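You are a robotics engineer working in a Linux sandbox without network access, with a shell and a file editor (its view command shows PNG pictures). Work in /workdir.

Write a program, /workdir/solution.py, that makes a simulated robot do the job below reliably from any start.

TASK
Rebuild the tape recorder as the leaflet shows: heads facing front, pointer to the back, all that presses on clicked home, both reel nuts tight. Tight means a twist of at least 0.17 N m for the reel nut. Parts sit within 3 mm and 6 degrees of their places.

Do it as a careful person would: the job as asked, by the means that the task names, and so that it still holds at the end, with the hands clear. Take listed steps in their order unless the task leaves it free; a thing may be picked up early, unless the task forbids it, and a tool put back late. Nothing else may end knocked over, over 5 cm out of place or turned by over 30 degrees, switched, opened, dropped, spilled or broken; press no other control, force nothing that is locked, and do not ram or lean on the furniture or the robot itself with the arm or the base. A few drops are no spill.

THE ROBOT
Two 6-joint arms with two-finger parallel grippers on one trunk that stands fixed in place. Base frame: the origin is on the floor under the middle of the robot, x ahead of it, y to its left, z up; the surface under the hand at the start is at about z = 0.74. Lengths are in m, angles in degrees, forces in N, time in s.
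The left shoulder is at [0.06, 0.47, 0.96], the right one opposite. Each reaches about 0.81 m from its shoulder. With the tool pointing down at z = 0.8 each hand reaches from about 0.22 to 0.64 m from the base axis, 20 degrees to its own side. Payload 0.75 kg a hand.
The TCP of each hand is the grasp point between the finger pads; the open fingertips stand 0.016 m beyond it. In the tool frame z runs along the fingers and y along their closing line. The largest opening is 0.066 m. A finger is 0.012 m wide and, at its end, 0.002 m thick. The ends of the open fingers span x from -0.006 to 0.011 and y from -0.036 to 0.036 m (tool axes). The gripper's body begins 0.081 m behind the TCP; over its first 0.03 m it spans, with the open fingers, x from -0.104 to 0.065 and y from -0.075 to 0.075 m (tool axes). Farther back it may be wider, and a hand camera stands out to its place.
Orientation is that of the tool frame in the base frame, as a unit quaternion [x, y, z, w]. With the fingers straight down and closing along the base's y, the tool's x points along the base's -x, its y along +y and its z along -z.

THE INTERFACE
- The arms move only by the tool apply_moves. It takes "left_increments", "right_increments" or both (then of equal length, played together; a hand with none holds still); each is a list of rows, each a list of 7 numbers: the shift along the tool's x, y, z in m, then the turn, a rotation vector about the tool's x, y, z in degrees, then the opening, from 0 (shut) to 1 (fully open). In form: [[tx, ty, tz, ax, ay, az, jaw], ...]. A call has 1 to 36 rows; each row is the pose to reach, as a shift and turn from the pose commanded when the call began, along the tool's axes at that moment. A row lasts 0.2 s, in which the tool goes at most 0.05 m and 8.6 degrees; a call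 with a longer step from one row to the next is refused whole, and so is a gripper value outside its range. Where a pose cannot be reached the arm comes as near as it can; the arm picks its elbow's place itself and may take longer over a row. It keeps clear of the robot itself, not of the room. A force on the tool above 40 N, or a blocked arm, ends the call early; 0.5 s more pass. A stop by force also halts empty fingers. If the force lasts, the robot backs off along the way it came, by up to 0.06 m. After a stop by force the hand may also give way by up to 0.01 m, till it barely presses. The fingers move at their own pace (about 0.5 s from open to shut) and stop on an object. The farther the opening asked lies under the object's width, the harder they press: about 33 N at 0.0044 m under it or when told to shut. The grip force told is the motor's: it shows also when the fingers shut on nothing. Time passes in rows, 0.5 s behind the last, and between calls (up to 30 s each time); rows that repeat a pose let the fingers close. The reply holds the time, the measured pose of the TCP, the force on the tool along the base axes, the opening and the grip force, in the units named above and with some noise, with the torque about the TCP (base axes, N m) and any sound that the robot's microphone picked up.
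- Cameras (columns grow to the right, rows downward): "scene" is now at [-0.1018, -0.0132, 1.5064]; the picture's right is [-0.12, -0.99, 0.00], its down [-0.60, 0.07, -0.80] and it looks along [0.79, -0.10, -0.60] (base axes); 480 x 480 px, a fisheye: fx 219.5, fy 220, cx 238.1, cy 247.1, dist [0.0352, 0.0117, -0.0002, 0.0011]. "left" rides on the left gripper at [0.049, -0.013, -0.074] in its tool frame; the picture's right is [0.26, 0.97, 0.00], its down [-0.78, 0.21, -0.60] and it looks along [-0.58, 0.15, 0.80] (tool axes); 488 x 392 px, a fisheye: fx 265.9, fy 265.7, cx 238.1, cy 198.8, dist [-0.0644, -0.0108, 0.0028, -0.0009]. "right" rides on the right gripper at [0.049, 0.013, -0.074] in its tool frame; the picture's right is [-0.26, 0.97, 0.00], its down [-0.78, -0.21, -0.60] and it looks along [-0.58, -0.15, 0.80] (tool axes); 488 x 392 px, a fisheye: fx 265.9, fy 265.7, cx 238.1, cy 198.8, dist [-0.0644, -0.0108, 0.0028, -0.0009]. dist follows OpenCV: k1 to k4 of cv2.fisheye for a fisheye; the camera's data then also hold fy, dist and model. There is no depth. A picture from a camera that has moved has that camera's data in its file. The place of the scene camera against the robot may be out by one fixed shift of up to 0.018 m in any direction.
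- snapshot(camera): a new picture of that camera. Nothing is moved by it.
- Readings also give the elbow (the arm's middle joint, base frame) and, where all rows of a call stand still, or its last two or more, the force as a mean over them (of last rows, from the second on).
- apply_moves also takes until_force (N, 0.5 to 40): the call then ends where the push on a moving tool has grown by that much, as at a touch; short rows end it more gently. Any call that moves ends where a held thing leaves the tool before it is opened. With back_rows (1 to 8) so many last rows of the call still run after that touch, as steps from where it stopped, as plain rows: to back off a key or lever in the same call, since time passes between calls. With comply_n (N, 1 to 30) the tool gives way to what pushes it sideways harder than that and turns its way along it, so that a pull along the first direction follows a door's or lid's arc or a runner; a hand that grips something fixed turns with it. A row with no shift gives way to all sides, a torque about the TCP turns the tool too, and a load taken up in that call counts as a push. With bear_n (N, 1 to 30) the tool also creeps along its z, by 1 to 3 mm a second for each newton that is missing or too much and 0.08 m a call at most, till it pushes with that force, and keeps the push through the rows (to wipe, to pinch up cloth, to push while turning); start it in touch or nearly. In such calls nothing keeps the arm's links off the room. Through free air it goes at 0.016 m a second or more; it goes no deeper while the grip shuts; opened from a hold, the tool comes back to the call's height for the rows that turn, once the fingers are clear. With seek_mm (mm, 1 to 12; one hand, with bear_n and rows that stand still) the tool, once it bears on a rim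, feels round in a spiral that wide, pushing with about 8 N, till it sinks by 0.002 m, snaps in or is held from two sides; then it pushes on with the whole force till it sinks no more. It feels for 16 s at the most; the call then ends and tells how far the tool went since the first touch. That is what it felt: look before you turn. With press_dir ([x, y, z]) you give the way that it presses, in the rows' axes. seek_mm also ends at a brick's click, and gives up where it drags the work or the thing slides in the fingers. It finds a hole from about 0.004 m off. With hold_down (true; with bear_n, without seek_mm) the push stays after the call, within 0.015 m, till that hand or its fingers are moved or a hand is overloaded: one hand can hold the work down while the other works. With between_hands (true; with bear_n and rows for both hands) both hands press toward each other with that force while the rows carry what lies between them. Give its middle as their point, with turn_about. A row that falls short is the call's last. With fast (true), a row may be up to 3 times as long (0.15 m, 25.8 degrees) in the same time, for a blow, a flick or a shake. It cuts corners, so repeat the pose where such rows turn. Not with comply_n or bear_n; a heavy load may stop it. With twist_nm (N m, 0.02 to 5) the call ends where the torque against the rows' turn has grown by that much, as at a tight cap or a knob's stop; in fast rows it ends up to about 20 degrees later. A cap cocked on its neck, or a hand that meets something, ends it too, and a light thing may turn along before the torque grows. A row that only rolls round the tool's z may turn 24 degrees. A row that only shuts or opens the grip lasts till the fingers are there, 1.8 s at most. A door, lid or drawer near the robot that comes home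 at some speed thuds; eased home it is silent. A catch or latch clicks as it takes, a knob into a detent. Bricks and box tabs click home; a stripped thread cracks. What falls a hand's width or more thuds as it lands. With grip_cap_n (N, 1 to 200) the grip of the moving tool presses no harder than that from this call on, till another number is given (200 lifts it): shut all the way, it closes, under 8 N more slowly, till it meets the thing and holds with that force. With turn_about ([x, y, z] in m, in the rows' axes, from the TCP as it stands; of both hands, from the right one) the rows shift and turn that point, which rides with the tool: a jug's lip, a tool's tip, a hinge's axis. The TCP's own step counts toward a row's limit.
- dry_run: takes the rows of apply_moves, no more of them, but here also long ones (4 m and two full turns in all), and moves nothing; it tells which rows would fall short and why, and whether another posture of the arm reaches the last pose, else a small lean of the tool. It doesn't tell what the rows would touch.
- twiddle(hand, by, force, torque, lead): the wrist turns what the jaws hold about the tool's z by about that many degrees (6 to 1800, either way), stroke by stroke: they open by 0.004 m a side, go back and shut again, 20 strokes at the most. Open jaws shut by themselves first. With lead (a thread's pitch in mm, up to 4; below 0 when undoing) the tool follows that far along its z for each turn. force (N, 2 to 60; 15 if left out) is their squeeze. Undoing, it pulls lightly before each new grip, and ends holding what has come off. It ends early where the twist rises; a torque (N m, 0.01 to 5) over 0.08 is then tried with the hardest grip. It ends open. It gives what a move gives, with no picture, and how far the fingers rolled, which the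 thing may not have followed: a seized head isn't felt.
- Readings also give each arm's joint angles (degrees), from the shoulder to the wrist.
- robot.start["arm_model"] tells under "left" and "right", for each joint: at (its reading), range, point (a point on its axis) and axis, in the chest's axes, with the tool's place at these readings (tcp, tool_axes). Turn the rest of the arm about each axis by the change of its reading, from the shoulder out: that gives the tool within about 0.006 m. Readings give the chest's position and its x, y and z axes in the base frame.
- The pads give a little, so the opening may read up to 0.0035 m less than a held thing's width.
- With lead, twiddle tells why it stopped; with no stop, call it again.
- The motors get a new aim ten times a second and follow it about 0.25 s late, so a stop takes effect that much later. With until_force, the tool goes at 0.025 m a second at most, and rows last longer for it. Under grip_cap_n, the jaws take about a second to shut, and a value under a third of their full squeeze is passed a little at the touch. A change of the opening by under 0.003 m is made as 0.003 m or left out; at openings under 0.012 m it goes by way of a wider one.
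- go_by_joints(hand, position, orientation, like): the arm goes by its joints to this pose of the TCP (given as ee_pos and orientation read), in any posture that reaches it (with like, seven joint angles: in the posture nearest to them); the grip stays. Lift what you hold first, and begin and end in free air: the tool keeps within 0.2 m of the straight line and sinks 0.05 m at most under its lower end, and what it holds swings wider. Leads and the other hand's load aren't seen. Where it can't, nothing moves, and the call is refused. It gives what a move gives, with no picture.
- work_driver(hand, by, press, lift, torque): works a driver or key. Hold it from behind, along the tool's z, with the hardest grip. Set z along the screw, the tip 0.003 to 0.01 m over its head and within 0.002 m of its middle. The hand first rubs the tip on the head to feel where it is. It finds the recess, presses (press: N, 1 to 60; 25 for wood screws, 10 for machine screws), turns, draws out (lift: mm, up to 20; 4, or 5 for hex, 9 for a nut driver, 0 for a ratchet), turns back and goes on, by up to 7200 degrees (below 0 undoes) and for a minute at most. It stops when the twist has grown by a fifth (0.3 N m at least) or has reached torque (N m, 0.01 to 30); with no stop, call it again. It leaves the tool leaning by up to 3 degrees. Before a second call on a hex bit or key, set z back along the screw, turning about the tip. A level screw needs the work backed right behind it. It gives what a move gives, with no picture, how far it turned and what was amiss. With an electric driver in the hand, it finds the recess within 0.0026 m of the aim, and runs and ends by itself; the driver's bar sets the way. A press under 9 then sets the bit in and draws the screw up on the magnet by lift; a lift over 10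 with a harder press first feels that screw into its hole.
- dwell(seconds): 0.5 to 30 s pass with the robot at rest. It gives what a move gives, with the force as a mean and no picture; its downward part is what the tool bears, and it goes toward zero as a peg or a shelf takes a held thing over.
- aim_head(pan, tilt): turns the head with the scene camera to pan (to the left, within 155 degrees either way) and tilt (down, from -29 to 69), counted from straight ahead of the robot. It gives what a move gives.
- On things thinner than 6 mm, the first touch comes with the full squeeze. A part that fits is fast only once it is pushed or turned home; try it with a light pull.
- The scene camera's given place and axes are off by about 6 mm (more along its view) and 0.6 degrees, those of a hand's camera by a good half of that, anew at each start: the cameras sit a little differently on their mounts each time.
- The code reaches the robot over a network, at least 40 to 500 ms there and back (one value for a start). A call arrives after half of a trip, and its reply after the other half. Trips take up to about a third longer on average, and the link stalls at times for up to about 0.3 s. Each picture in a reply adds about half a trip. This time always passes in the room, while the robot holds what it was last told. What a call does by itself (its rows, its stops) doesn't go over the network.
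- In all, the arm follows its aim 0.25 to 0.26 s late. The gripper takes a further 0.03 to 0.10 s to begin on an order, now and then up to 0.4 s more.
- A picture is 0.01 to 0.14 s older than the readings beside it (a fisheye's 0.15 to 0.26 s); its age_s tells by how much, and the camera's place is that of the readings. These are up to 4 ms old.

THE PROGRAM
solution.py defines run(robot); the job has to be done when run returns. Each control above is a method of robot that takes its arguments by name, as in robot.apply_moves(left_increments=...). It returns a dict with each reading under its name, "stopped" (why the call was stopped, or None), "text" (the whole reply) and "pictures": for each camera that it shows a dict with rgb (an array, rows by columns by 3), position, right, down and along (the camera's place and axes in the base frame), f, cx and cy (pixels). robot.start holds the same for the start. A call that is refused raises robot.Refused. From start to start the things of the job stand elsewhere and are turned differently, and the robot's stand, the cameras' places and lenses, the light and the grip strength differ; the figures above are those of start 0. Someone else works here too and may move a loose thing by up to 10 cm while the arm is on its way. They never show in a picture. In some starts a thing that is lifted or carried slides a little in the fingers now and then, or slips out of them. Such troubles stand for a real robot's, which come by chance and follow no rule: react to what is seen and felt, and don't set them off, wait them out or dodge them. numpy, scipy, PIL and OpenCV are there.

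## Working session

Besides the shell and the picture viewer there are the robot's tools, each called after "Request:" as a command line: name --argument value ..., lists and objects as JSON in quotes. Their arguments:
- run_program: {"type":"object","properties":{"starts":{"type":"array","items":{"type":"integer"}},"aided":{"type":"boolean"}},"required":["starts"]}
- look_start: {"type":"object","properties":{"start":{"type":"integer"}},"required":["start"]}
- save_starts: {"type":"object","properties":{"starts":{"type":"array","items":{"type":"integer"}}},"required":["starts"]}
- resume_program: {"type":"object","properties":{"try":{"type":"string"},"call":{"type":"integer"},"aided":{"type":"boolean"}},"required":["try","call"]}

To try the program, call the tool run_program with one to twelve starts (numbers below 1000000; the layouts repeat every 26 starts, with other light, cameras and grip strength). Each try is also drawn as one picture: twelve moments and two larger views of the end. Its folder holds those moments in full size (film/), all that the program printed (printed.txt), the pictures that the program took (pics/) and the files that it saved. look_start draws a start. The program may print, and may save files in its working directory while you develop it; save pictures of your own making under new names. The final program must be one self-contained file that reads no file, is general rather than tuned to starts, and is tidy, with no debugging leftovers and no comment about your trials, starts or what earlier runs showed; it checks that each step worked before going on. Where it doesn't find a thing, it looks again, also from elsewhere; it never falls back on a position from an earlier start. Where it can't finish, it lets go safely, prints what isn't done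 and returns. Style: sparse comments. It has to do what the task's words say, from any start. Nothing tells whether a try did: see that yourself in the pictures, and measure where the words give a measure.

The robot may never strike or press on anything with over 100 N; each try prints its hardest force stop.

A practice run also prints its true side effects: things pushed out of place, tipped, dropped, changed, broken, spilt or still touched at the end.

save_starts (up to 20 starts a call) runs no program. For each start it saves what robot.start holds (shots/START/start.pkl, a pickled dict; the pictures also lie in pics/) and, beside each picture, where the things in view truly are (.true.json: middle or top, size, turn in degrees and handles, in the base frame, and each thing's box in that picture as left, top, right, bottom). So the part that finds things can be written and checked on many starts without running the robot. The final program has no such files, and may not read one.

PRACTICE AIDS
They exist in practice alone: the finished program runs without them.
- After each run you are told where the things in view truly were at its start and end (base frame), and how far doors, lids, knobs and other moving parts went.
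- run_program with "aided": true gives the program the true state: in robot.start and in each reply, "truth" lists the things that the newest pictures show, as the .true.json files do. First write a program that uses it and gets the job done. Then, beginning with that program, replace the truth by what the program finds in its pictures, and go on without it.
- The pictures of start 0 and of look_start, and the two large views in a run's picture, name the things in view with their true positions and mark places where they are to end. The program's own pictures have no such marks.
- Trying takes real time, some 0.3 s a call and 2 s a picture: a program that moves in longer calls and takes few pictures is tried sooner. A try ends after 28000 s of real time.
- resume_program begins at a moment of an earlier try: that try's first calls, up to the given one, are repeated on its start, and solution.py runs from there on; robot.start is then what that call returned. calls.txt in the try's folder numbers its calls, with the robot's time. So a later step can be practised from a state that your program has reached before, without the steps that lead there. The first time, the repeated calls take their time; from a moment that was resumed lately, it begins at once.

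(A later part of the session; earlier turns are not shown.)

```bash
cd /workdir; for s in 11 2; do echo "#### $s"; grep -v "travel miss\| look \|gone" runs/010_start$s/out.txt | sed -n '/=====/,$p' | sed 's/open [0-9.]* *$//; s/  */ /g' | cut -c1-175; done
```

```text
#### 11
===== black head
 found 2288 lead 0.18 black head at [-80.3 289.8 7.7] yaw 38 tilt 90 TRUE off [-0.2 0.2 -0. ] yaw -41 tilt 90
 plan black head cost 9.2 left rest w 18 [-84 295 8] hd -51 lean +10 -> [ 18 112 76] hd -90 lean +10 
 sighted 0.55 [ 0.1 -0.3 0. -0. -0. -0.5] black head at [-80.2 289.6 7.7] yaw 38 tilt 90 TRUE off [-0.3 0.4 -0. ] yaw -41 tilt 90
43 t122 l at the grasp [-0.2 -0.1 -0.7] F [ 1. -0. 3.] 
44 t123 l shut F [ 2. -1. 2.] 
 refit 0.59 [-1.1 -0. 0. -0. -0.5 -0.1] / 0.48 [-1.3 -0. 0.3 -0.4 -0.7 -0.2]
 refit 0.71 [-0.1 0.1 0. 0.4 0.3 -0.3] / 0.60 [-0.2 0.1 0.3 1.2 0.4 -0.3]
50 t133 l set down [ 1.4 -1.2 0.4] F [ 1. -1. 3.] 
52 t135 l let go F [-2. 1. -0.] 
 found 2326 lead 0.15 black head at [ 19.2 104.9 75.7] yaw 0 tilt 90 TRUE off [0.3 0.1 0. ] yaw 90 tilt 90
 plan black head cost 6.3 left SEAT w 18 [ 19 111 76] hd -89 lean +74 -> [-52 38 88] hd -90 lean -14 
 sighted 0.89 [-0.5 -0.3 0. -0. -0. -0.7] black head at [ 18.8 104.7 75.7] yaw -0 tilt 90 TRUE off [ 0.7 0.3 -0. ] yaw 90 tilt 90
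64 t164 l at the grasp [-1.2 0.1 0.6] F [-9. 1. 3.] 
65 t166 l shut F [-8. 1. 4.] 
 refit 0.40 [ 0.2 -0.2 0.4 -0.1 -0.1 -0. ] / 0.30 [-0.7 -0.2 2.4 -0.9 0.8 -0.4]
 refit 0.74 [-0.6 -0.1 0.5 -0. 1.5 -0.1] / 0.66 [-1.3 0. 1.9 0.5 2.4 -0.3]
 over black head at [-53.2 35.2 106.1] yaw 0 tilt 1 TRUE off [ 0.7 0.8 -0.4] yaw 1 tilt 0
72 t179 l peck black head aim [0. 0.] landed [-1.3 0.3 -0.1] F [ 8. -7. 12.] 
73 t181 l peck black head aim [0.2 0. ] landed [-1.2 1.1 -0.1] F [-6. 5. 8.] 
74 t184 l peck black head aim [0.2 0. ] landed [ 1. -0.1 -1.8] F [-6. 6. 5.] 
75 t186 l peck black head aim [ 0. -0.2] landed [ 0.9 0.1 -4.2] F [ 10. -10. 8.] 
76 t187 l down [ 1. -0. 4.6] F [ 6. -7. 10.] 
77 t189 l push 8 [0.3 0. 2.1] F [ 1. -1. 16.] open 17.1 | heard: snap
79 t191 l let go F [ 9. -9. -0.] 
 sighted 0.90 [-0.5 0.2 0. 0. 0.2 -0.1] black head at [-52.4 38.2 82. ] yaw -0 tilt 0 TRUE off [ 0.9 -0.2 0.7] yaw 0 tilt 1
83 t196 l MOUNTED black head clicked True F [ 10. -10. -0.] 
===== red head
 found 1611 lead 0.20 red head at [-72.2 230.9 7.7] yaw 45 tilt 90 TRUE off [-0.3 0.1 0. ] yaw -33 tilt 90
 plan red head cost 8.3 left rest w 27 [-70 233 8] hd 45 lean -9 -> [-160 -105 8] hd 165 lean -10 
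 sighted 0.55 [ 0.5 -0.5 0. 0. -0. 0.2] red head at [-71.6 230.4 7.7] yaw 45 tilt 90 TRUE off [-0.9 0.6 -0. ] yaw -33 tilt 90
92 t225 l at the grasp [0.5 0.7 0.2] F [-1. 1. 1.] 
93 t226 l shut F [ 0. -0. 2.] 
 refit 0.58 [ 1.6 0.1 -0.1 -0. -0.6 1.3] / 0.56 [ -0.6 0.3 0.5 -0.1 -14.9 3.1]
 refit 0.60 [-0.4 0. 0.2 -0.1 0.8 0.7] / 0.48 [-2. 0.3 1.9 -0.2 -4.1 1.6]
100 t242 l set down [ 1.3 2.2 -0.3] F [-5. 10. 4.] 
102 t244 l let go F [ 1. -3. -0.] 
 found 1579 lead 0.17 red head at [-156.5 -102.1 7.7] yaw 166 tilt 90 TRUE off [ 1. 0.1 -0. ] yaw 84 tilt 90
 found 2620 lead 0.24 nut at [-145. -281.9 7. ] yaw -0 tilt 0 TRUE off [-18.5 72.9 -0.3] yaw 148 tilt 0
 plan red head cost 4.9 right SEAT w 18 [-158 -108 8] hd 75 lean +45 -> [-52 8 88] hd -90 lean -45 
 sighted 0.75 [ 0.4 0.8 0. 0. -0. -0.2] red head at [-156.1 -101.3 7.7] yaw 165 tilt 90 TRUE off [ 0.6 -0.7 -0. ] yaw 84 tilt 90
115 t280 r at the grasp [ 0.9 0.4 -0.1] F [-3. -5. 5.] 
116 t282 r shut F [-2. -4. 4.] 
 refit 0.77 [-1.1 -0.1 0.1 -0.2 -1.2 -0.2] / 0.71 [-1.5 -0.1 0.6 -1. -1.8 -0.5]
 refit 0.86 [-0. -0.1 0.3 -0.3 1. -0.3] / 0.75 [-0.2 -0. 0.6 -1.3 1.2 -0.7]
 over red head at [-53.8 8.6 102.9] yaw 0 tilt 1 TRUE off [ 0.3 0.4 -0.2] yaw 0 tilt 1
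125 t300 r peck red head aim [0. 0.] landed [-0.9 1. -0.5] F [ 2. -0. 7.] 
126 t303 r peck red head aim [ 0. -0.2] landed [-0.8 0.7 -1. ] F [-1. -0. 6.] 
127 t305 r peck red head aim [ 0.2 -0.2] landed [ 1.3 0.1 -0.4] F [0. 0. 5.] 
128 t307 r peck red head aim [ 0. -0.2] landed [-0.9 0.1 -1.3] F [-5. -4. 5.] 
129 t310 r peck red head aim [ 0.2 -0.4] landed [ 1.8 -0.5 -0.2] F [-1. -1. 5.] 
130 t312 r peck red head aim [ 0.2 -0.2] landed [ 1.2 -0.8 -0.2] F [-4. -5. 6.] 
131 t315 r peck red head aim [ 0.2 -0.2] landed [ 2.4 -0.3 -0.2] F [7. 5. 6.] 
132 t317 r peck red head aim [ 0.2 -0.2] landed [ 2.5 -0.4 -0.2] F [6. 3. 5.] 
 refit 0.88 [ 0.1 -0. -0.1 -0.1 1. 0.1] / 0.77 [ 0.2 0. -0.2 -0.3 1.4 0.2]
 over red head at [-49.1 6.2 103.8] yaw -1 tilt 1 TRUE off [ 0.6 -0.2 -0.1] yaw 0 tilt 2
143 t347 r seek [ 2.3 0.1 -0.7] F [ 1. -0. 9.] 
 refit 0.78 [ 0.4 -0. -0.4 -0.3 -1.5 0.4] / 0.69 [ 0.6 0.1 -0.9 -1.4 -2.1 0.3]
 over red head at [-52.6 5.9 94.1] yaw -0 tilt 2 TRUE off [ 0.1 0.1 -0.4] yaw 0 tilt 3
152 t359 r peck red head aim [0. 0.] landed [-1.3 1. -2.1] F [-8. -8. 6.] 
153 t362 r peck red head aim [0. 0.] landed [-1.1 1.2 -2.2] F [4. 4. 9.] 
154 t364 r peck red head aim [0. 0.] landed [-1.4 0.9 -1.9] F [2. 3. 6.] 
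155 t367 r peck red head aim [0.2 0. ] landed [-1.4 1.1 -2.3] F [-5. -4. 6.] 
156 t369 r peck red head aim [0.2 0. ] landed [-1.4 1. -2. ] F [1. 1. 7.] 
157 t371 r peck red head aim [0.2 0. ] landed [-1.3 1.1 -2.2] F [-4. -4. 7.] 
158 t374 r peck red head aim [ 0.2 -0.2] landed [-1.2 1.1 -2.1] F [-3. -3. 7.] 
159 t376 r peck red head aim [ 0.2 -0.2] landed [-1.2 1.1 -2.2] F [2. 1. 8.] 
 refit 0.84 [-0.1 -0.1 0.1 -0.1 -0.6 -0.2] / 0.71 [-0.2 -0.1 0.2 -0.4 -0.9 -0.3]
 over red head at [-50.9 7.5 103.8] yaw 0 tilt 0 TRUE off [ 0.4 0.5 -0.1] yaw 0 tilt 1
171 t408 r seek [ 1.9 1.3 -0.8] F [1. 0. 9.] 
 refit 0.75 [ 0.3 0.1 -0.3 -0.3 -1.4 0.2] / 0.67 [ 0.5 0.3 -0.8 -1.7 -1.9 -0.4]
 over red head at [-53. 5.8 98. ] yaw 0 tilt 3 TRUE off [0.5 0.2 0.7] yaw 1 tilt 3
180 t420 r peck red head aim [0. 0.] landed [-0.5 2.4 -1.7] F [ 2. 0. 12.] 
181 t422 r peck red head aim [0. 0.] landed [-0.6 2.3 -2.8] F [ 0. -1. 11.] 
182 t425 r peck red head aim [0. 0.] landed [-1.1 1.8 -3.9] F [2. 2. 7.] 
183 t426 r down [-0.8 2.7 4.1] F [-15. -16. 12.] 
184 t428 r push 8 [0. 0.5 1.8] F [ 5. 5. 14.] open 17.5 | heard: snap
186 t431 r let go F [3. 2. 0.] 
 sighted 0.74 [-0.5 1.3 0.5 -1.7 -0.4 -1.3] red head at [-52.5 9.5 82.4] yaw -1 tilt 2 TRUE off [ 1. -0.5 0.3] yaw 0 tilt 4
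190 t436 r MOUNTED red head clicked True F [ 8. 7. -4.] 
===== blue head
 found 2170 lead 0.15 blue head at [-74.3 356.1 7.7] yaw -155 tilt 90 TRUE off [-0.2 -0.1 0. ] yaw 120 tilt 90
 plan blue head cost 5.7 left rest w 18 [-72 351 8] hd -64 lean -4 -> [-161 18 8] hd -150 lean -4 
 sighted 0.74 [ 0.1 0.1 -0. 0. -0. 0.3] blue head at [-74.2 356.2 7.7] yaw -154 tilt 90 TRUE off [-0.3 -0.2 0. ] yaw 120 tilt 90
200 t470 l at the grasp [ 0.2 -0.3 -0.9] F [-0. -0. -4.] 
201 t471 l shut F [-1. 0. -1.] 
 refit 0.73 [-0.7 0.3 -0.4 0.4 0.2 -0.3] / 0.62 [-0.6 0.3 -0.6 1. 0.3 -0.6]
 refit 0.53 [-0. 0. -0.1 -0.1 0.2 -0. ] / 0.41 [ 0.1 0. -0.2 -0.6 0.3 -0.2]
207 t482 l set down [ 2. -0.4 -0.8] F [-5. 6. 2.] 
209 t485 l let go F [-3. 3. -1.] 
 found 2104 lead 0.21 blue head at [-154.4 21.4 7.7] yaw 119 tilt 90 TRUE off [0.9 0.6 0. ] yaw 41 tilt 90
 plan blue head cost 3.5 right SEAT w 18 [-160 18 8] hd 28 lean +45 -> [-52 -22 88] hd -90 lean -45 
 sighted 0.80 [ 0.5 0.2 -0. -0. -0. -1.1] blue head at [-154. 21.7 7.7] yaw 118 tilt 90 TRUE off [0.5 0.3 0. ] yaw 41 tilt 90
223 t520 r at the grasp [-0.1 -1.4 0.2] F [-2. -7. 5.] 
224 t521 r shut F [-2. -6. 4.] 
 refit 0.55 [-0.3 -0. -0.4 -0.2 -1.4 0.5] / 0.45 [-0. 0.1 -0.9 -0.9 -1.8 0.7]
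 refit 0.80 [-0.4 -0.2 0.4 -0.3 0.6 -0.8] / 0.71 [-0.7 -0.2 1. -1.4 0.6 -1.6]
 over blue head at [-53.1 -24.1 100. ] yaw 1 tilt 1 TRUE off [ 0.6 0.1 -0.3] yaw 0 tilt 1
233 t539 r peck blue head aim [0. 0.] landed [ 0.7 1.7 -0.2] F [1. 1. 6.] 
234 t541 r peck blue head aim [0. 0.] landed [-1.2 2. -0.4] F [-6. -5. 6.] 
235 t543 r peck blue head aim [0. 0.] landed [-1.5 1.4 -0.8] F [-2. -1. 4.] 
236 t546 r peck blue head aim [0. 0.] landed [-0.3 0.4 -0.8] F [-3. -2. 5.] 
237 t548 r peck blue head aim [ 0.2 -0.4] landed [ 1.2 -0.5 -0.6] F [-4. -2. 4.] 
238 t551 r peck blue head aim [-0.2 -0.4] landed [ 1. -0.1 -0.5] F [-5. -5. 5.] 
239 t553 r peck blue head aim [-0.4 -0.6] landed [-2.2 -1.9 -0.6] F [-7. -5. 6.] 
240 t555 r peck blue head aim [-0.4 -0.6] landed [-1.1 -0.6 -0.7] F [-3. -2. 6.] 
 refit 0.80 [ 0.1 -0.1 0.1 -0.1 -1.4 -0.1] / 0.69 [-0.1 -0.1 0.3 -0.6 -2. -0.2]
 over blue head at [-50.8 -22.9 103.6] yaw 0 tilt 1 TRUE off [ 0.3 -0.1 0.1] yaw -1 tilt 2
252 t587 r seek [ 2.3 0.5 -0.8] F [ 1. -0. 9.] 
 refit 0.76 [ 0.1 -0.1 -0. -0.2 -1.6 0. ] / 0.65 [ 0.2 0.1 -0.2 -1.4 -2.5 -0.2]
 over blue head at [-52.1 -23.1 98. ] yaw 0 tilt 2 TRUE off [0.6 0.1 0.7] yaw -1 tilt 3
261 t599 r peck blue head aim [0. 0.] landed [ 1.3 1.3 -1.1] F [-3. -4. 6.] 
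262 t601 r peck blue head aim [0. 0.] landed [ 0.3 -0.3 -1.1] F [-6. -6. 8.] 
263 t604 r peck blue head aim [-0.4 0.2] landed [ 0.3 -0.2 -1. ] F [-8. -7. 8.] 
264 t606 r peck blue head aim [-0.6 0.4] landed [-1.2 1.9 -0.9] F [-2. -4. 8.] 
265 t609 r peck blue head aim [-0.6 0.2] landed [-1.2 1.6 -2.5] F [-6. -4. 5.] 
266 t611 r peck blue head aim [-0.6 0.2] landed [-1.1 1.7 -2.4] F [-2. -1. 5.] 
267 t613 r peck blue head aim [-0.6 0. ] landed [-0.6 -1. -0.8] F [-1. -2. 8.] 
268 t616 r peck blue head aim [-0.4 0.4] landed [ 1.8 0.3 -0.8] F [-8. -7. 6.] 
 refit 0.80 [ 0.1 -0.1 -0.2 -0. -0.5 0.5] / 0.69 [ 0.1 -0.1 -0.3 -0.1 -0.6 1. ]
 over blue head at [-49.5 -23.5 102.1] yaw -0 tilt 1 TRUE off [1. 0.5 0.6] yaw -1 tilt 1
280 t647 r seek [ 1.3 -0.7 -1.1] F [ 0. -1. 9.] 
 refit 0.75 [ 0.2 0. 0. -0.2 -1.1 0.1] / 0.64 [ 0.1 0.1 0.1 -0.7 -1.6 0.1]
 over blue head at [-51.8 -22.6 101.1] yaw 0 tilt 2 TRUE off [ 1.3 -0.4 0.6] yaw 0 tilt 2
289 t658 r peck blue head aim [0. 0.] landed [-1.4 1.6 -3. ] F [-1. -0. 8.] 
290 t660 r down [-1.3 1.7 5.8] F [-12. -12. 12.] 
291 t661 r push 8 [-0.1 -0.2 2.1] F [ 6. 4. 18.] open 17.5 | heard: snap
293 t664 r let go F [-3. -2. -0.] 
 sighted 0.76 [-0.8 0.7 0. -0.4 0.6 1.4] blue head at [-52.7 -21.3 82.1] yaw 1 tilt 1 TRUE off [1.2 0.3 1.6] yaw 0 tilt 1
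297 t669 r MOUNTED blue head clicked True F [-1. -0. 0.] 
===== cover
 found 33507 lead 1.00 cover at [-120.7 355.7 7.6] yaw -3 tilt 0 TRUE off [ 0.2 -0.7 -0.9] yaw -3 tilt 0
 plan cover cost 0.1 left SEAT w 37 [-121 356 7] hd -93 lean +0 -> [-52 8 94] hd -90 lean +0 
 sighted 0.81 [-0.1 0.9 0. -0. -0. -0. ] cover at [-120.7 356.6 7.7] yaw -3 tilt 0 TRUE off [ 0.2 -1.6 -1. ] yaw -3 tilt 0
307 t695 l at the grasp [-1.1 0.5 -0.2] F [-4. 1. 3.] 
308 t696 l shut F [-3. 1. 3.] 
 refit 0.87 [-1.5 -0. -1. 0.9 0.3 0. ] / 0.76 [-1.5 -0.2 -1.2 1.8 0.5 0. ]
 refit 0.88 [0.1 0. 0.3 0.3 0. 0. ] / 0.78 [ 0.1 -0.1 0.1 0.9 0.2 -0. ]
 over cover at [-55.8 3.3 114.7] yaw -0 tilt 1 TRUE off [1.3 0.7 0. ] yaw 0 tilt 0
317 t712 l peck cover aim [0. 0.] landed [ 0.6 -0.2 -1.5] F [-0. 1. 4.] 
318 t714 l peck cover aim [-0.4 0.2] landed [ 0.8 -0.4 -4.1] F [ 3. -3. 3.] 
319 t716 l down [ 0.7 -0.3 1.2] F [-11. 10. 0.] 
320 t717 l push 8 [ 0.3 -0.4 2.5] F [-7. 8. 12.] 
321 t719 l push 13 [ 0.3 -0.3 2.1] F [ 6. -6. 18.] 
322 t720 l push 18 [ 0.6 -0.2 1.4] F [-5. 7. 24.] open 37.2 | heard: snap
324 t722 l let go F [ 7. -8. -0.] 
 sighted 0.97 [-0.6 -0.2 0.4 0.3 0.3 0. ] cover at [-52.5 7.8 94.4] yaw 0 tilt 0 TRUE off [ 1. 0.2 -0.7] yaw 0 tilt 0
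328 t726 l MOUNTED cover clicked True F [ 6. -8. -2.] 
#### 2
===== black head
 found 1699 lead 0.24 black head at [-54.5 291. 14.4] yaw -0 tilt 2 TRUE off [ 0. -1. 0.3] yaw 0 tilt 0
 plan black head cost 0.2 left SEAT w 18 [-55 291 21] hd -90 lean +2 -> [-52 38 88] hd -90 lean +4 
 sighted 0.90 [ 0.1 0.1 -0.2 -0.2 0. 0.6] black head at [-54.4 291.1 14.2] yaw 0 tilt 2 TRUE off [-0.1 -1.1 0.5] yaw 0 tilt 0
46 t114 l at the grasp [-1.2 0.4 -0.8] F [ 1. -1. 3.] 
47 t116 l shut F [ 1. -1. 4.] 
 refit 0.51 [ 1. -0. 0.2 0.1 -0.7 0.2] / 0.39 [ 0.9 -0. 0.5 0.5 -1.1 0.7]
 refit 0.73 [-0.1 0. 0.1 -0. 0.4 0.1] / 0.60 [-0.2 0.1 0.3 -0.1 0.7 0.2]
 over black head at [-52.7 33.1 102. ] yaw -0 tilt 0 TRUE off [0.2 0.9 0.7] yaw -1 tilt 2
56 t135 l peck black head aim [0. 0.] landed [ 1.7 -0.2 -0.8] F [ 7. -8. 9.] 
57 t138 l peck black head aim [0. 0.] landed [-1.2 -1.5 -0.6] F [-3. 4. 4.] 
58 t141 l peck black head aim [0. 0.] landed [ 0.5 0.8 -0.6] F [-2. 4. 6.] 
59 t144 l peck black head aim [-0.2 -0.2] landed [-1.3 -1.6 -0.8] F [-8. 9. 5.] 
60 t147 l peck black head aim [-0.2 -0.2] landed [ 0.6 0.7 -0.8] F [ 0. -0. 8.] 
61 t150 l peck black head aim [-0.2 -0.2] landed [ 0.2 0.6 -0.8] F [ 6. -5. 7.] 
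62 t152 l peck black head aim [-0.2 -0.4] landed [-1.3 0.1 -2.9] F [-13. 13. 3.] 
63 t155 l down [-1.4 0.2 6. ] F [ 12. -12. 3.] 
64 t156 l push 8 [-0.2 0.2 1.1] F [ 3. -3. 15.] open 17.2 | heard: snap
66 t159 l let go F [-2. 1. -2.] 
 sighted 0.83 [-0.4 -0.2 0.1 0.3 0.2 0.4] black head at [-52.3 37.7 82.1] yaw 0 tilt 0 TRUE off [0.8 0.3 0.6] yaw 0 tilt 0
70 t165 l MOUNTED black head clicked True F [-2. 2. -5.] 
===== red head
 found 1805 lead 0.33 red head at [-54.6 252.9 14.4] yaw -0 tilt 1 TRUE off [ 0.1 -0.9 0.3] yaw 0 tilt 0
 plan red head cost 0.5 left SEAT w 18 [-55 253 21] hd 89 lean -14 -> [-52 8 88] hd 90 lean -14 
 sighted 0.77 [-0.1 -0.1 -0. -0. -0. -0.7] red head at [-54.6 252.9 14.4] yaw -1 tilt 1 TRUE off [ 0.1 -0.9 0.3] yaw 0 tilt 0
81 t197 l at the grasp [ 0.4 -1.1 -0.1] F [0. 0. 3.] 
82 t199 l shut F [2. 0. 3.] 
 refit 0.69 [-1.2 0.2 -0.3 0.3 1.3 0.3] / 0.60 [-1.2 0.2 -0.1 1.1 2.2 0.5]
 refit 0.72 [ 0. 0. -0.2 0. 0.3 0.1] / 0.61 [ 0.2 -0.1 -0.6 0.2 0.3 0.2]
 over red head at [-52.6 5.6 106.1] yaw -0 tilt 0 TRUE off [ 0.1 -0.6 0.6] yaw 0 tilt 1
89 t214 l peck red head aim [0. 0.] landed [ 0.7 1. -0.2] F [ 3. -3. 10.] 
90 t216 l peck red head aim [ 0. -0.2] landed [ 2.1 -1.7 0.1] F [ 5. -4. 10.] 
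91 t219 l peck red head aim [ 0. -0.2] landed [ 0.4 0.2 -1.9] F [ 2. -1. 7.] 
92 t222 l peck red head aim [-0.4 -0.2] landed [ 0.3 0.1 -1.6] F [-3. 3. 6.] 
93 t225 l peck red head aim [-0.6 -0.2] landed [-1.3 -1. -0.2] F [ 6. -4. 11.] 
94 t228 l peck red head aim [-0.6 0. ] landed [ 0.3 -0.4 -1. ] F [2. 0. 8.] 
95 t230 l peck red head aim [-0.8 0.2] landed [ 0. 0.1 -2.4] F [ 6. -5. 9.] 
96 t233 l peck red head aim [-0.8 0.4] landed [-0.1 0.2 -2.4] F [ 6. -5. 6.] 
 refit 0.76 [-0.1 0.1 -0.2 0.2 -1.7 -0. ] / 0.68 [-0. -0. -0.6 1.1 -2.5 0. ]
 over red head at [-51.8 7.6 103. ] yaw -0 tilt 2 TRUE off [ 1.3 -0.6 0.7] yaw 0 tilt 4
107 t266 l seek [ 6.9 -4.2 -1.2] F [-0. 0. 10.] 
 refit 0.77 [-0.4 0.1 -0.7 0. -1.2 0.2] / 0.69 [ 0.3 -0.2 -2.1 0.1 -2. 0.9]
 over red head at [-53.3 8. 95. ] yaw -1 tilt 1 TRUE off [0.8 0. 0.7] yaw -1 tilt 4
116 t282 l peck red head aim [0. 0.] landed [ 0.2 0.7 -2.8] F [ 6. -4. 8.] 
117 t285 l peck red head aim [ 0. -0.4] landed [ 0.2 0.7 -0.7] F [-1. 1. 8.] 
118 t288 l peck red head aim [-0.2 -0.4] landed [ 0.7 -3. -0.6] F [ 1. -1. 8.] 
119 t290 l peck red head aim [-0.2 -0.4] landed [ 0.7 -1.9 -0.7] F [ 3. -2. 8.] 
120 t293 l peck red head aim [-0.2 -0.4] landed [ 0.3 0.5 -2.7] F [-5. 6. 5.] 
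121 t295 l peck red head aim [-0.4 -0.4] landed [ 0. 0.7 -1.8] F [2. 1. 6.] 
122 t298 l peck red head aim [-0.2 -0.6] landed [ 0. 0.7 -2.5] F [-10. 11. 5.] 
123 t301 l peck red head aim [-0.2 -0.6] landed [-0.7 -2.8 -0.7] F [ 8. -6. 9.] 
 refit 0.80 [ 0.1 -0. -0.4 0. -0.6 0.1] / 0.70 [ 0.5 -0.2 -1.3 0.2 -1. 0.6]
 over red head at [-52. 6.6 103.3] yaw 0 tilt 0 TRUE off [ 1.5 -0.6 0.4] yaw 0 tilt 2
133 t322 l seek [-0.1 -0.2 -8.2] F [ 1. -0. 9.] open 17.2 | stopped in row 3 (left hand): it sank and bears again, or is held from two sides; the commanded pose is now the mea
134 t324 l down [ 0.1 -0.4 0.7] F [-12. 14. 5.] 
135 t325 l push 8 [ 0.6 -0. 1.9] F [-4. 4. 13.] open 17.2 | heard: snap
137 t328 l let go F [-10. 9. -1.] 
 sighted 0.82 [-0.3 -1.1 0.1 0.4 0.2 0.9] red head at [-52.3 6.8 82.1] yaw 1 tilt 0 TRUE off [0.8 0.2 0.6] yaw 0 tilt 5
141 t333 l MOUNTED red head clicked True F [ 3. -3. -4.] 
===== blue head
 found 1280 lead 0.23 blue head at [-54.2 328.8 15.2] yaw 3 tilt 2 TRUE off [-0.3 -0.8 -0.5] yaw 0 tilt 0
 found 521 lead 0.06 nut at [-10.1 568.1 0.7] yaw 98 tilt 90 TRUE off [-116.4 -777.1 6. ] yaw -173 tilt 0
 plan blue head cost 0.7 left SEAT w 18 [-54 329 21] hd 92 lean -19 -> [-52 -22 88] hd 90 lean -19 
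 sighted 0.87 [ 0.2 -0.3 0.5 -0.1 0.3 -2.6] blue head at [-54. 328.7 15.8] yaw 0 tilt 2 TRUE off [-0.5 -0.7 -1.1] yaw 0 tilt 0
149 t360 l at the grasp [ 0.7 -0.1 0.9] F [ 2. -1. 3.] 
150 t362 l shut F [3. 0. 3.] 
 refit 0.74 [-1. 0.3 0.1 0.4 -1.2 0.4] / 0.65 [-1.3 0.3 0.9 1.4 -1.4 0.8]
 refit 0.78 [-0.5 0.1 0.3 0.2 1.7 -0.2] / 0.67 [-0.9 0.2 1.4 0.7 2.7 -0.3]
 over blue head at [-52. -25.4 106.6] yaw 0 tilt 2 TRUE off [ 0.5 -0.6 0.1] yaw 0 tilt 2
159 t380 l peck blue head aim [0. 0.] landed [ 0.5 0.9 -1.5] F [-3. 2. 7.] 
160 t382 l peck blue head aim [-0.2 -0.2] landed [ 0.6 0.5 -1.1] F [ 4. -3. 10.] 
161 t385 l peck blue head aim [-0.2 -0.4] landed [-0.1 -2.2 -0.2] F [ 8. -7. 10.] 
162 t388 l peck blue head aim [-0.4 -0.2] landed [ 0.2 0.9 -2. ] F [-9. 10. 4.] 
163 t391 l peck blue head aim [-0.2 -0.4] landed [ 0.4 0.2 -2.3] F [ 9. -7. 8.] 
164 t393 l peck blue head aim [-0.4 -0.4] landed [ 0.5 -0.1 -0.3] F [ 3. -1. 9.] 
165 t396 l peck blue head aim [-0.6 -0.4] landed [ 0.2 -2.3 -0.2] F [ 9. -7. 10.] 
166 t399 l peck blue head aim [-0.6 -0.4] landed [ 0.2 0.2 -3.6] F [ 8. -8. 7.] 
167 t401 l down [ 0.3 -0. 5.4] F [-13. 12. 3.] 
168 t402 l push 8 [0.1 0.3 2.1] F [ 0. -1. 15.] open 17.3 | heard: snap
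170 t405 l let go F [ 5. -6. -0.] 
 sighted 0.55 [-1. -0.1 -0.2 0.5 0.4 0.1] blue head at [-53. -22.1 81.8] yaw 0 tilt 1 TRUE off [ 1.5 -0.9 0.9] yaw 0 tilt 2
174 t410 l MOUNTED blue head clicked True F [ 1. -1. -4.] 
===== cover
 found 33192 lead 1.00 cover at [-153.3 122.7 7.6] yaw -3 tilt 0 TRUE off [ 0.8 -0.7 -0.9] yaw 177 tilt 0
 plan cover cost 6.3 left rest w 37 [-153 123 9] hd -93 lean +13 -> [-130 230 9] hd -30 lean -14 cramped
 sighted 0.64 [ 0.5 -0.4 -0. -0. 0. 0. ] cover at [-152.8 122.3 7.6] yaw -3 tilt 0 TRUE off [ 0.3 -0.3 -0.9] yaw 177 tilt 0
184 t444 l at the grasp [0.1 0.5 0.5] F [-4. 2. 2.] 
185 t445 l shut F [-0. -0. 2.] 
 refit 0.77 [-0.8 0.2 1.4 1.6 -0.2 -0.1] / 0.62 [-0.5 0.7 2.8 -0.6 -1.7 0.2]
 refit 0.73 [ 0.2 0.1 0. -1.2 -0.4 0.2] / 0.62 [ 0.4 0.5 1.1 -4. -1.3 0.3]
191 t458 l set down [ 1.6 -0.4 -0.6] F [ 1. -1. 2.] 
193 t461 l let go F [-2. 1. -1.] 
 found 33265 lead 1.00 cover at [-128.1 228.6 7.6] yaw 60 tilt 0 TRUE off [ 0.6 -0.6 -0.9] yaw -120 tilt 0
 plan cover cost 0.4 left SEAT w 37 [-128 229 8] hd -29 lean -15 -> [-52 8 94] hd 89 lean -14 
 sighted 0.84 [-0.2 0.2 0. 0. 0. -0.1] cover at [-128.3 228.7 7.7] yaw 60 tilt 0 TRUE off [ 0.8 -0.7 -1. ] yaw -120 tilt 0
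205 t487 l at the grasp [ 0.5 -0.2 0.7] F [ 2. -2. 3.] 
206 t489 l shut F [ 3. -2. 5.] 
 refit 0.83 [ 0.9 -0. -0. 0.5 1. 0.2] / 0.71 [ 0.9 -0.1 -0.2 1.2 1. 0.4]
 refit 0.90 [ 0.2 -0. 0.2 0.5 -0.4 0.1] / 0.78 [ 0.2 -0.1 0.2 1. -0.4 0.2]
 over cover at [-50.6 7.1 116.4] yaw -180 tilt 1 TRUE off [ 1.1 -0.1 -0.7] yaw 0 tilt 1
214 t507 l peck cover aim [0. 0.] landed [ 1.4 -0.2 0.3] F [0. 1. 6.] 
215 t510 l peck cover aim [-0.2 0. ] landed [ 2.9 -1.4 0.9] F [-1. 2. 6.] 
216 t512 l peck cover aim [-0.2 0. ] landed [ 1. -1.2 0.6] F [ 6. -5. 8.] 
217 t515 l peck cover aim [-0.2 0. ] landed [ 0.3 -0.4 -0.3] F [ 2. -0. 4.] 
218 t518 l peck cover aim [-0.4 0.2] landed [ 0.9 1.1 -1.2] F [ 3. -1. 5.] 
219 t521 l peck cover aim [-0.4 0.2] landed [-0.9 -0.5 0.2] F [ 4. -4. 4.] 
220 t523 l peck cover aim [-0.2 0.4] landed [-1.1 2.3 -0.1] F [-6. 5. 2.] 
221 t526 l peck cover aim [-0.2 0.4] landed [-0.3 0.1 -0.3] F [ 0. -0. 5.] 
 refit 0.91 [ 0.1 -0. 0. 0.2 0.4 0.1] / 0.79 [ 0.1 -0. 0. 0.4 0.5 0.1]
 over cover at [-51.2 6. 115.7] yaw 180 tilt 1 TRUE off [ 0.7 -0. -0. ] yaw 0 tilt 1
233 t549 l seek [ 0.5 1. -7. ] F [ 3. -3. 8.] open 37.1 | stopped in row 3 (left hand): it sank and bears again, or is held from two sides; the commanded pose is now the measu
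234 t550 l down [1. 0.8 2.4] F [-12. 13. 5.] 
235 t552 l push 8 [ 0.3 -0.2 3. ] F [-11. 10. 16.] 
236 t554 l push 13 [0. 0.3 1.8] F [ 3. -3. 27.] open 37.1 | heard: snap
238 t557 l let go F [-8. 7. -1.] 
 sighted 0.92 [-0.2 0. 0.3 -0.3 -0.3 -0. ] cover at [-52.3 8.1 94.4] yaw 180 tilt 0 TRUE off [ 0.8 -0.1 -0.7] yaw 0 tilt 0
242 t562 l MOUNTED cover clicked True F [-2. 2. -4.] 
```

```bash
cd /workdir; wc -l src/*.py; cat build.sh; cat exp/e7.py
```

```text
  229 src/arm.py
  162 src/cell.py
  384 src/detect.py
   64 src/dev.py
    7 src/devtools.py
   49 src/devwork.py
   62 src/geom.py
  127 src/grips.py
   86 src/locate.py
  119 src/models.py
  117 src/plan.py
  223 src/solids.py
  264 src/work.py
 1893 total
#!/bin/bash
# usage: build.sh file...   (core modules are put first, the dev wrapper last)
cd /workdir
cat src/geom.py src/solids.py src/models.py src/arm.py src/locate.py src/plan.py src/detect.py src/grips.py src/cell.py src/work.py src/devtools.py src/devwork.py "$@" src/dev.py > solution.py
python -c "import ast;ast.parse(open('/workdir/solution.py').read())"

def run(robot):
    global CELL
    CELL = cell = Fitter(robot)
    cell.survey()
    print('loose', len(cell.loose))
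    steps = [STEPS[:4], STEPS[4:8], STEPS[8:11]][mode() % 3]
    for kind, seats, entry, clicks in steps:
        seats = list(seats)
        while seats:
            print('=====', kind); DEV.keep(cell)
            try:
                seats.pop(cell.fit(kind, seats, entry, clicks))
            except Lost as e:
                print('LOST', e); break
    for arm in cell.arms: cell.park(arm)
    DEV.keep(cell)
```

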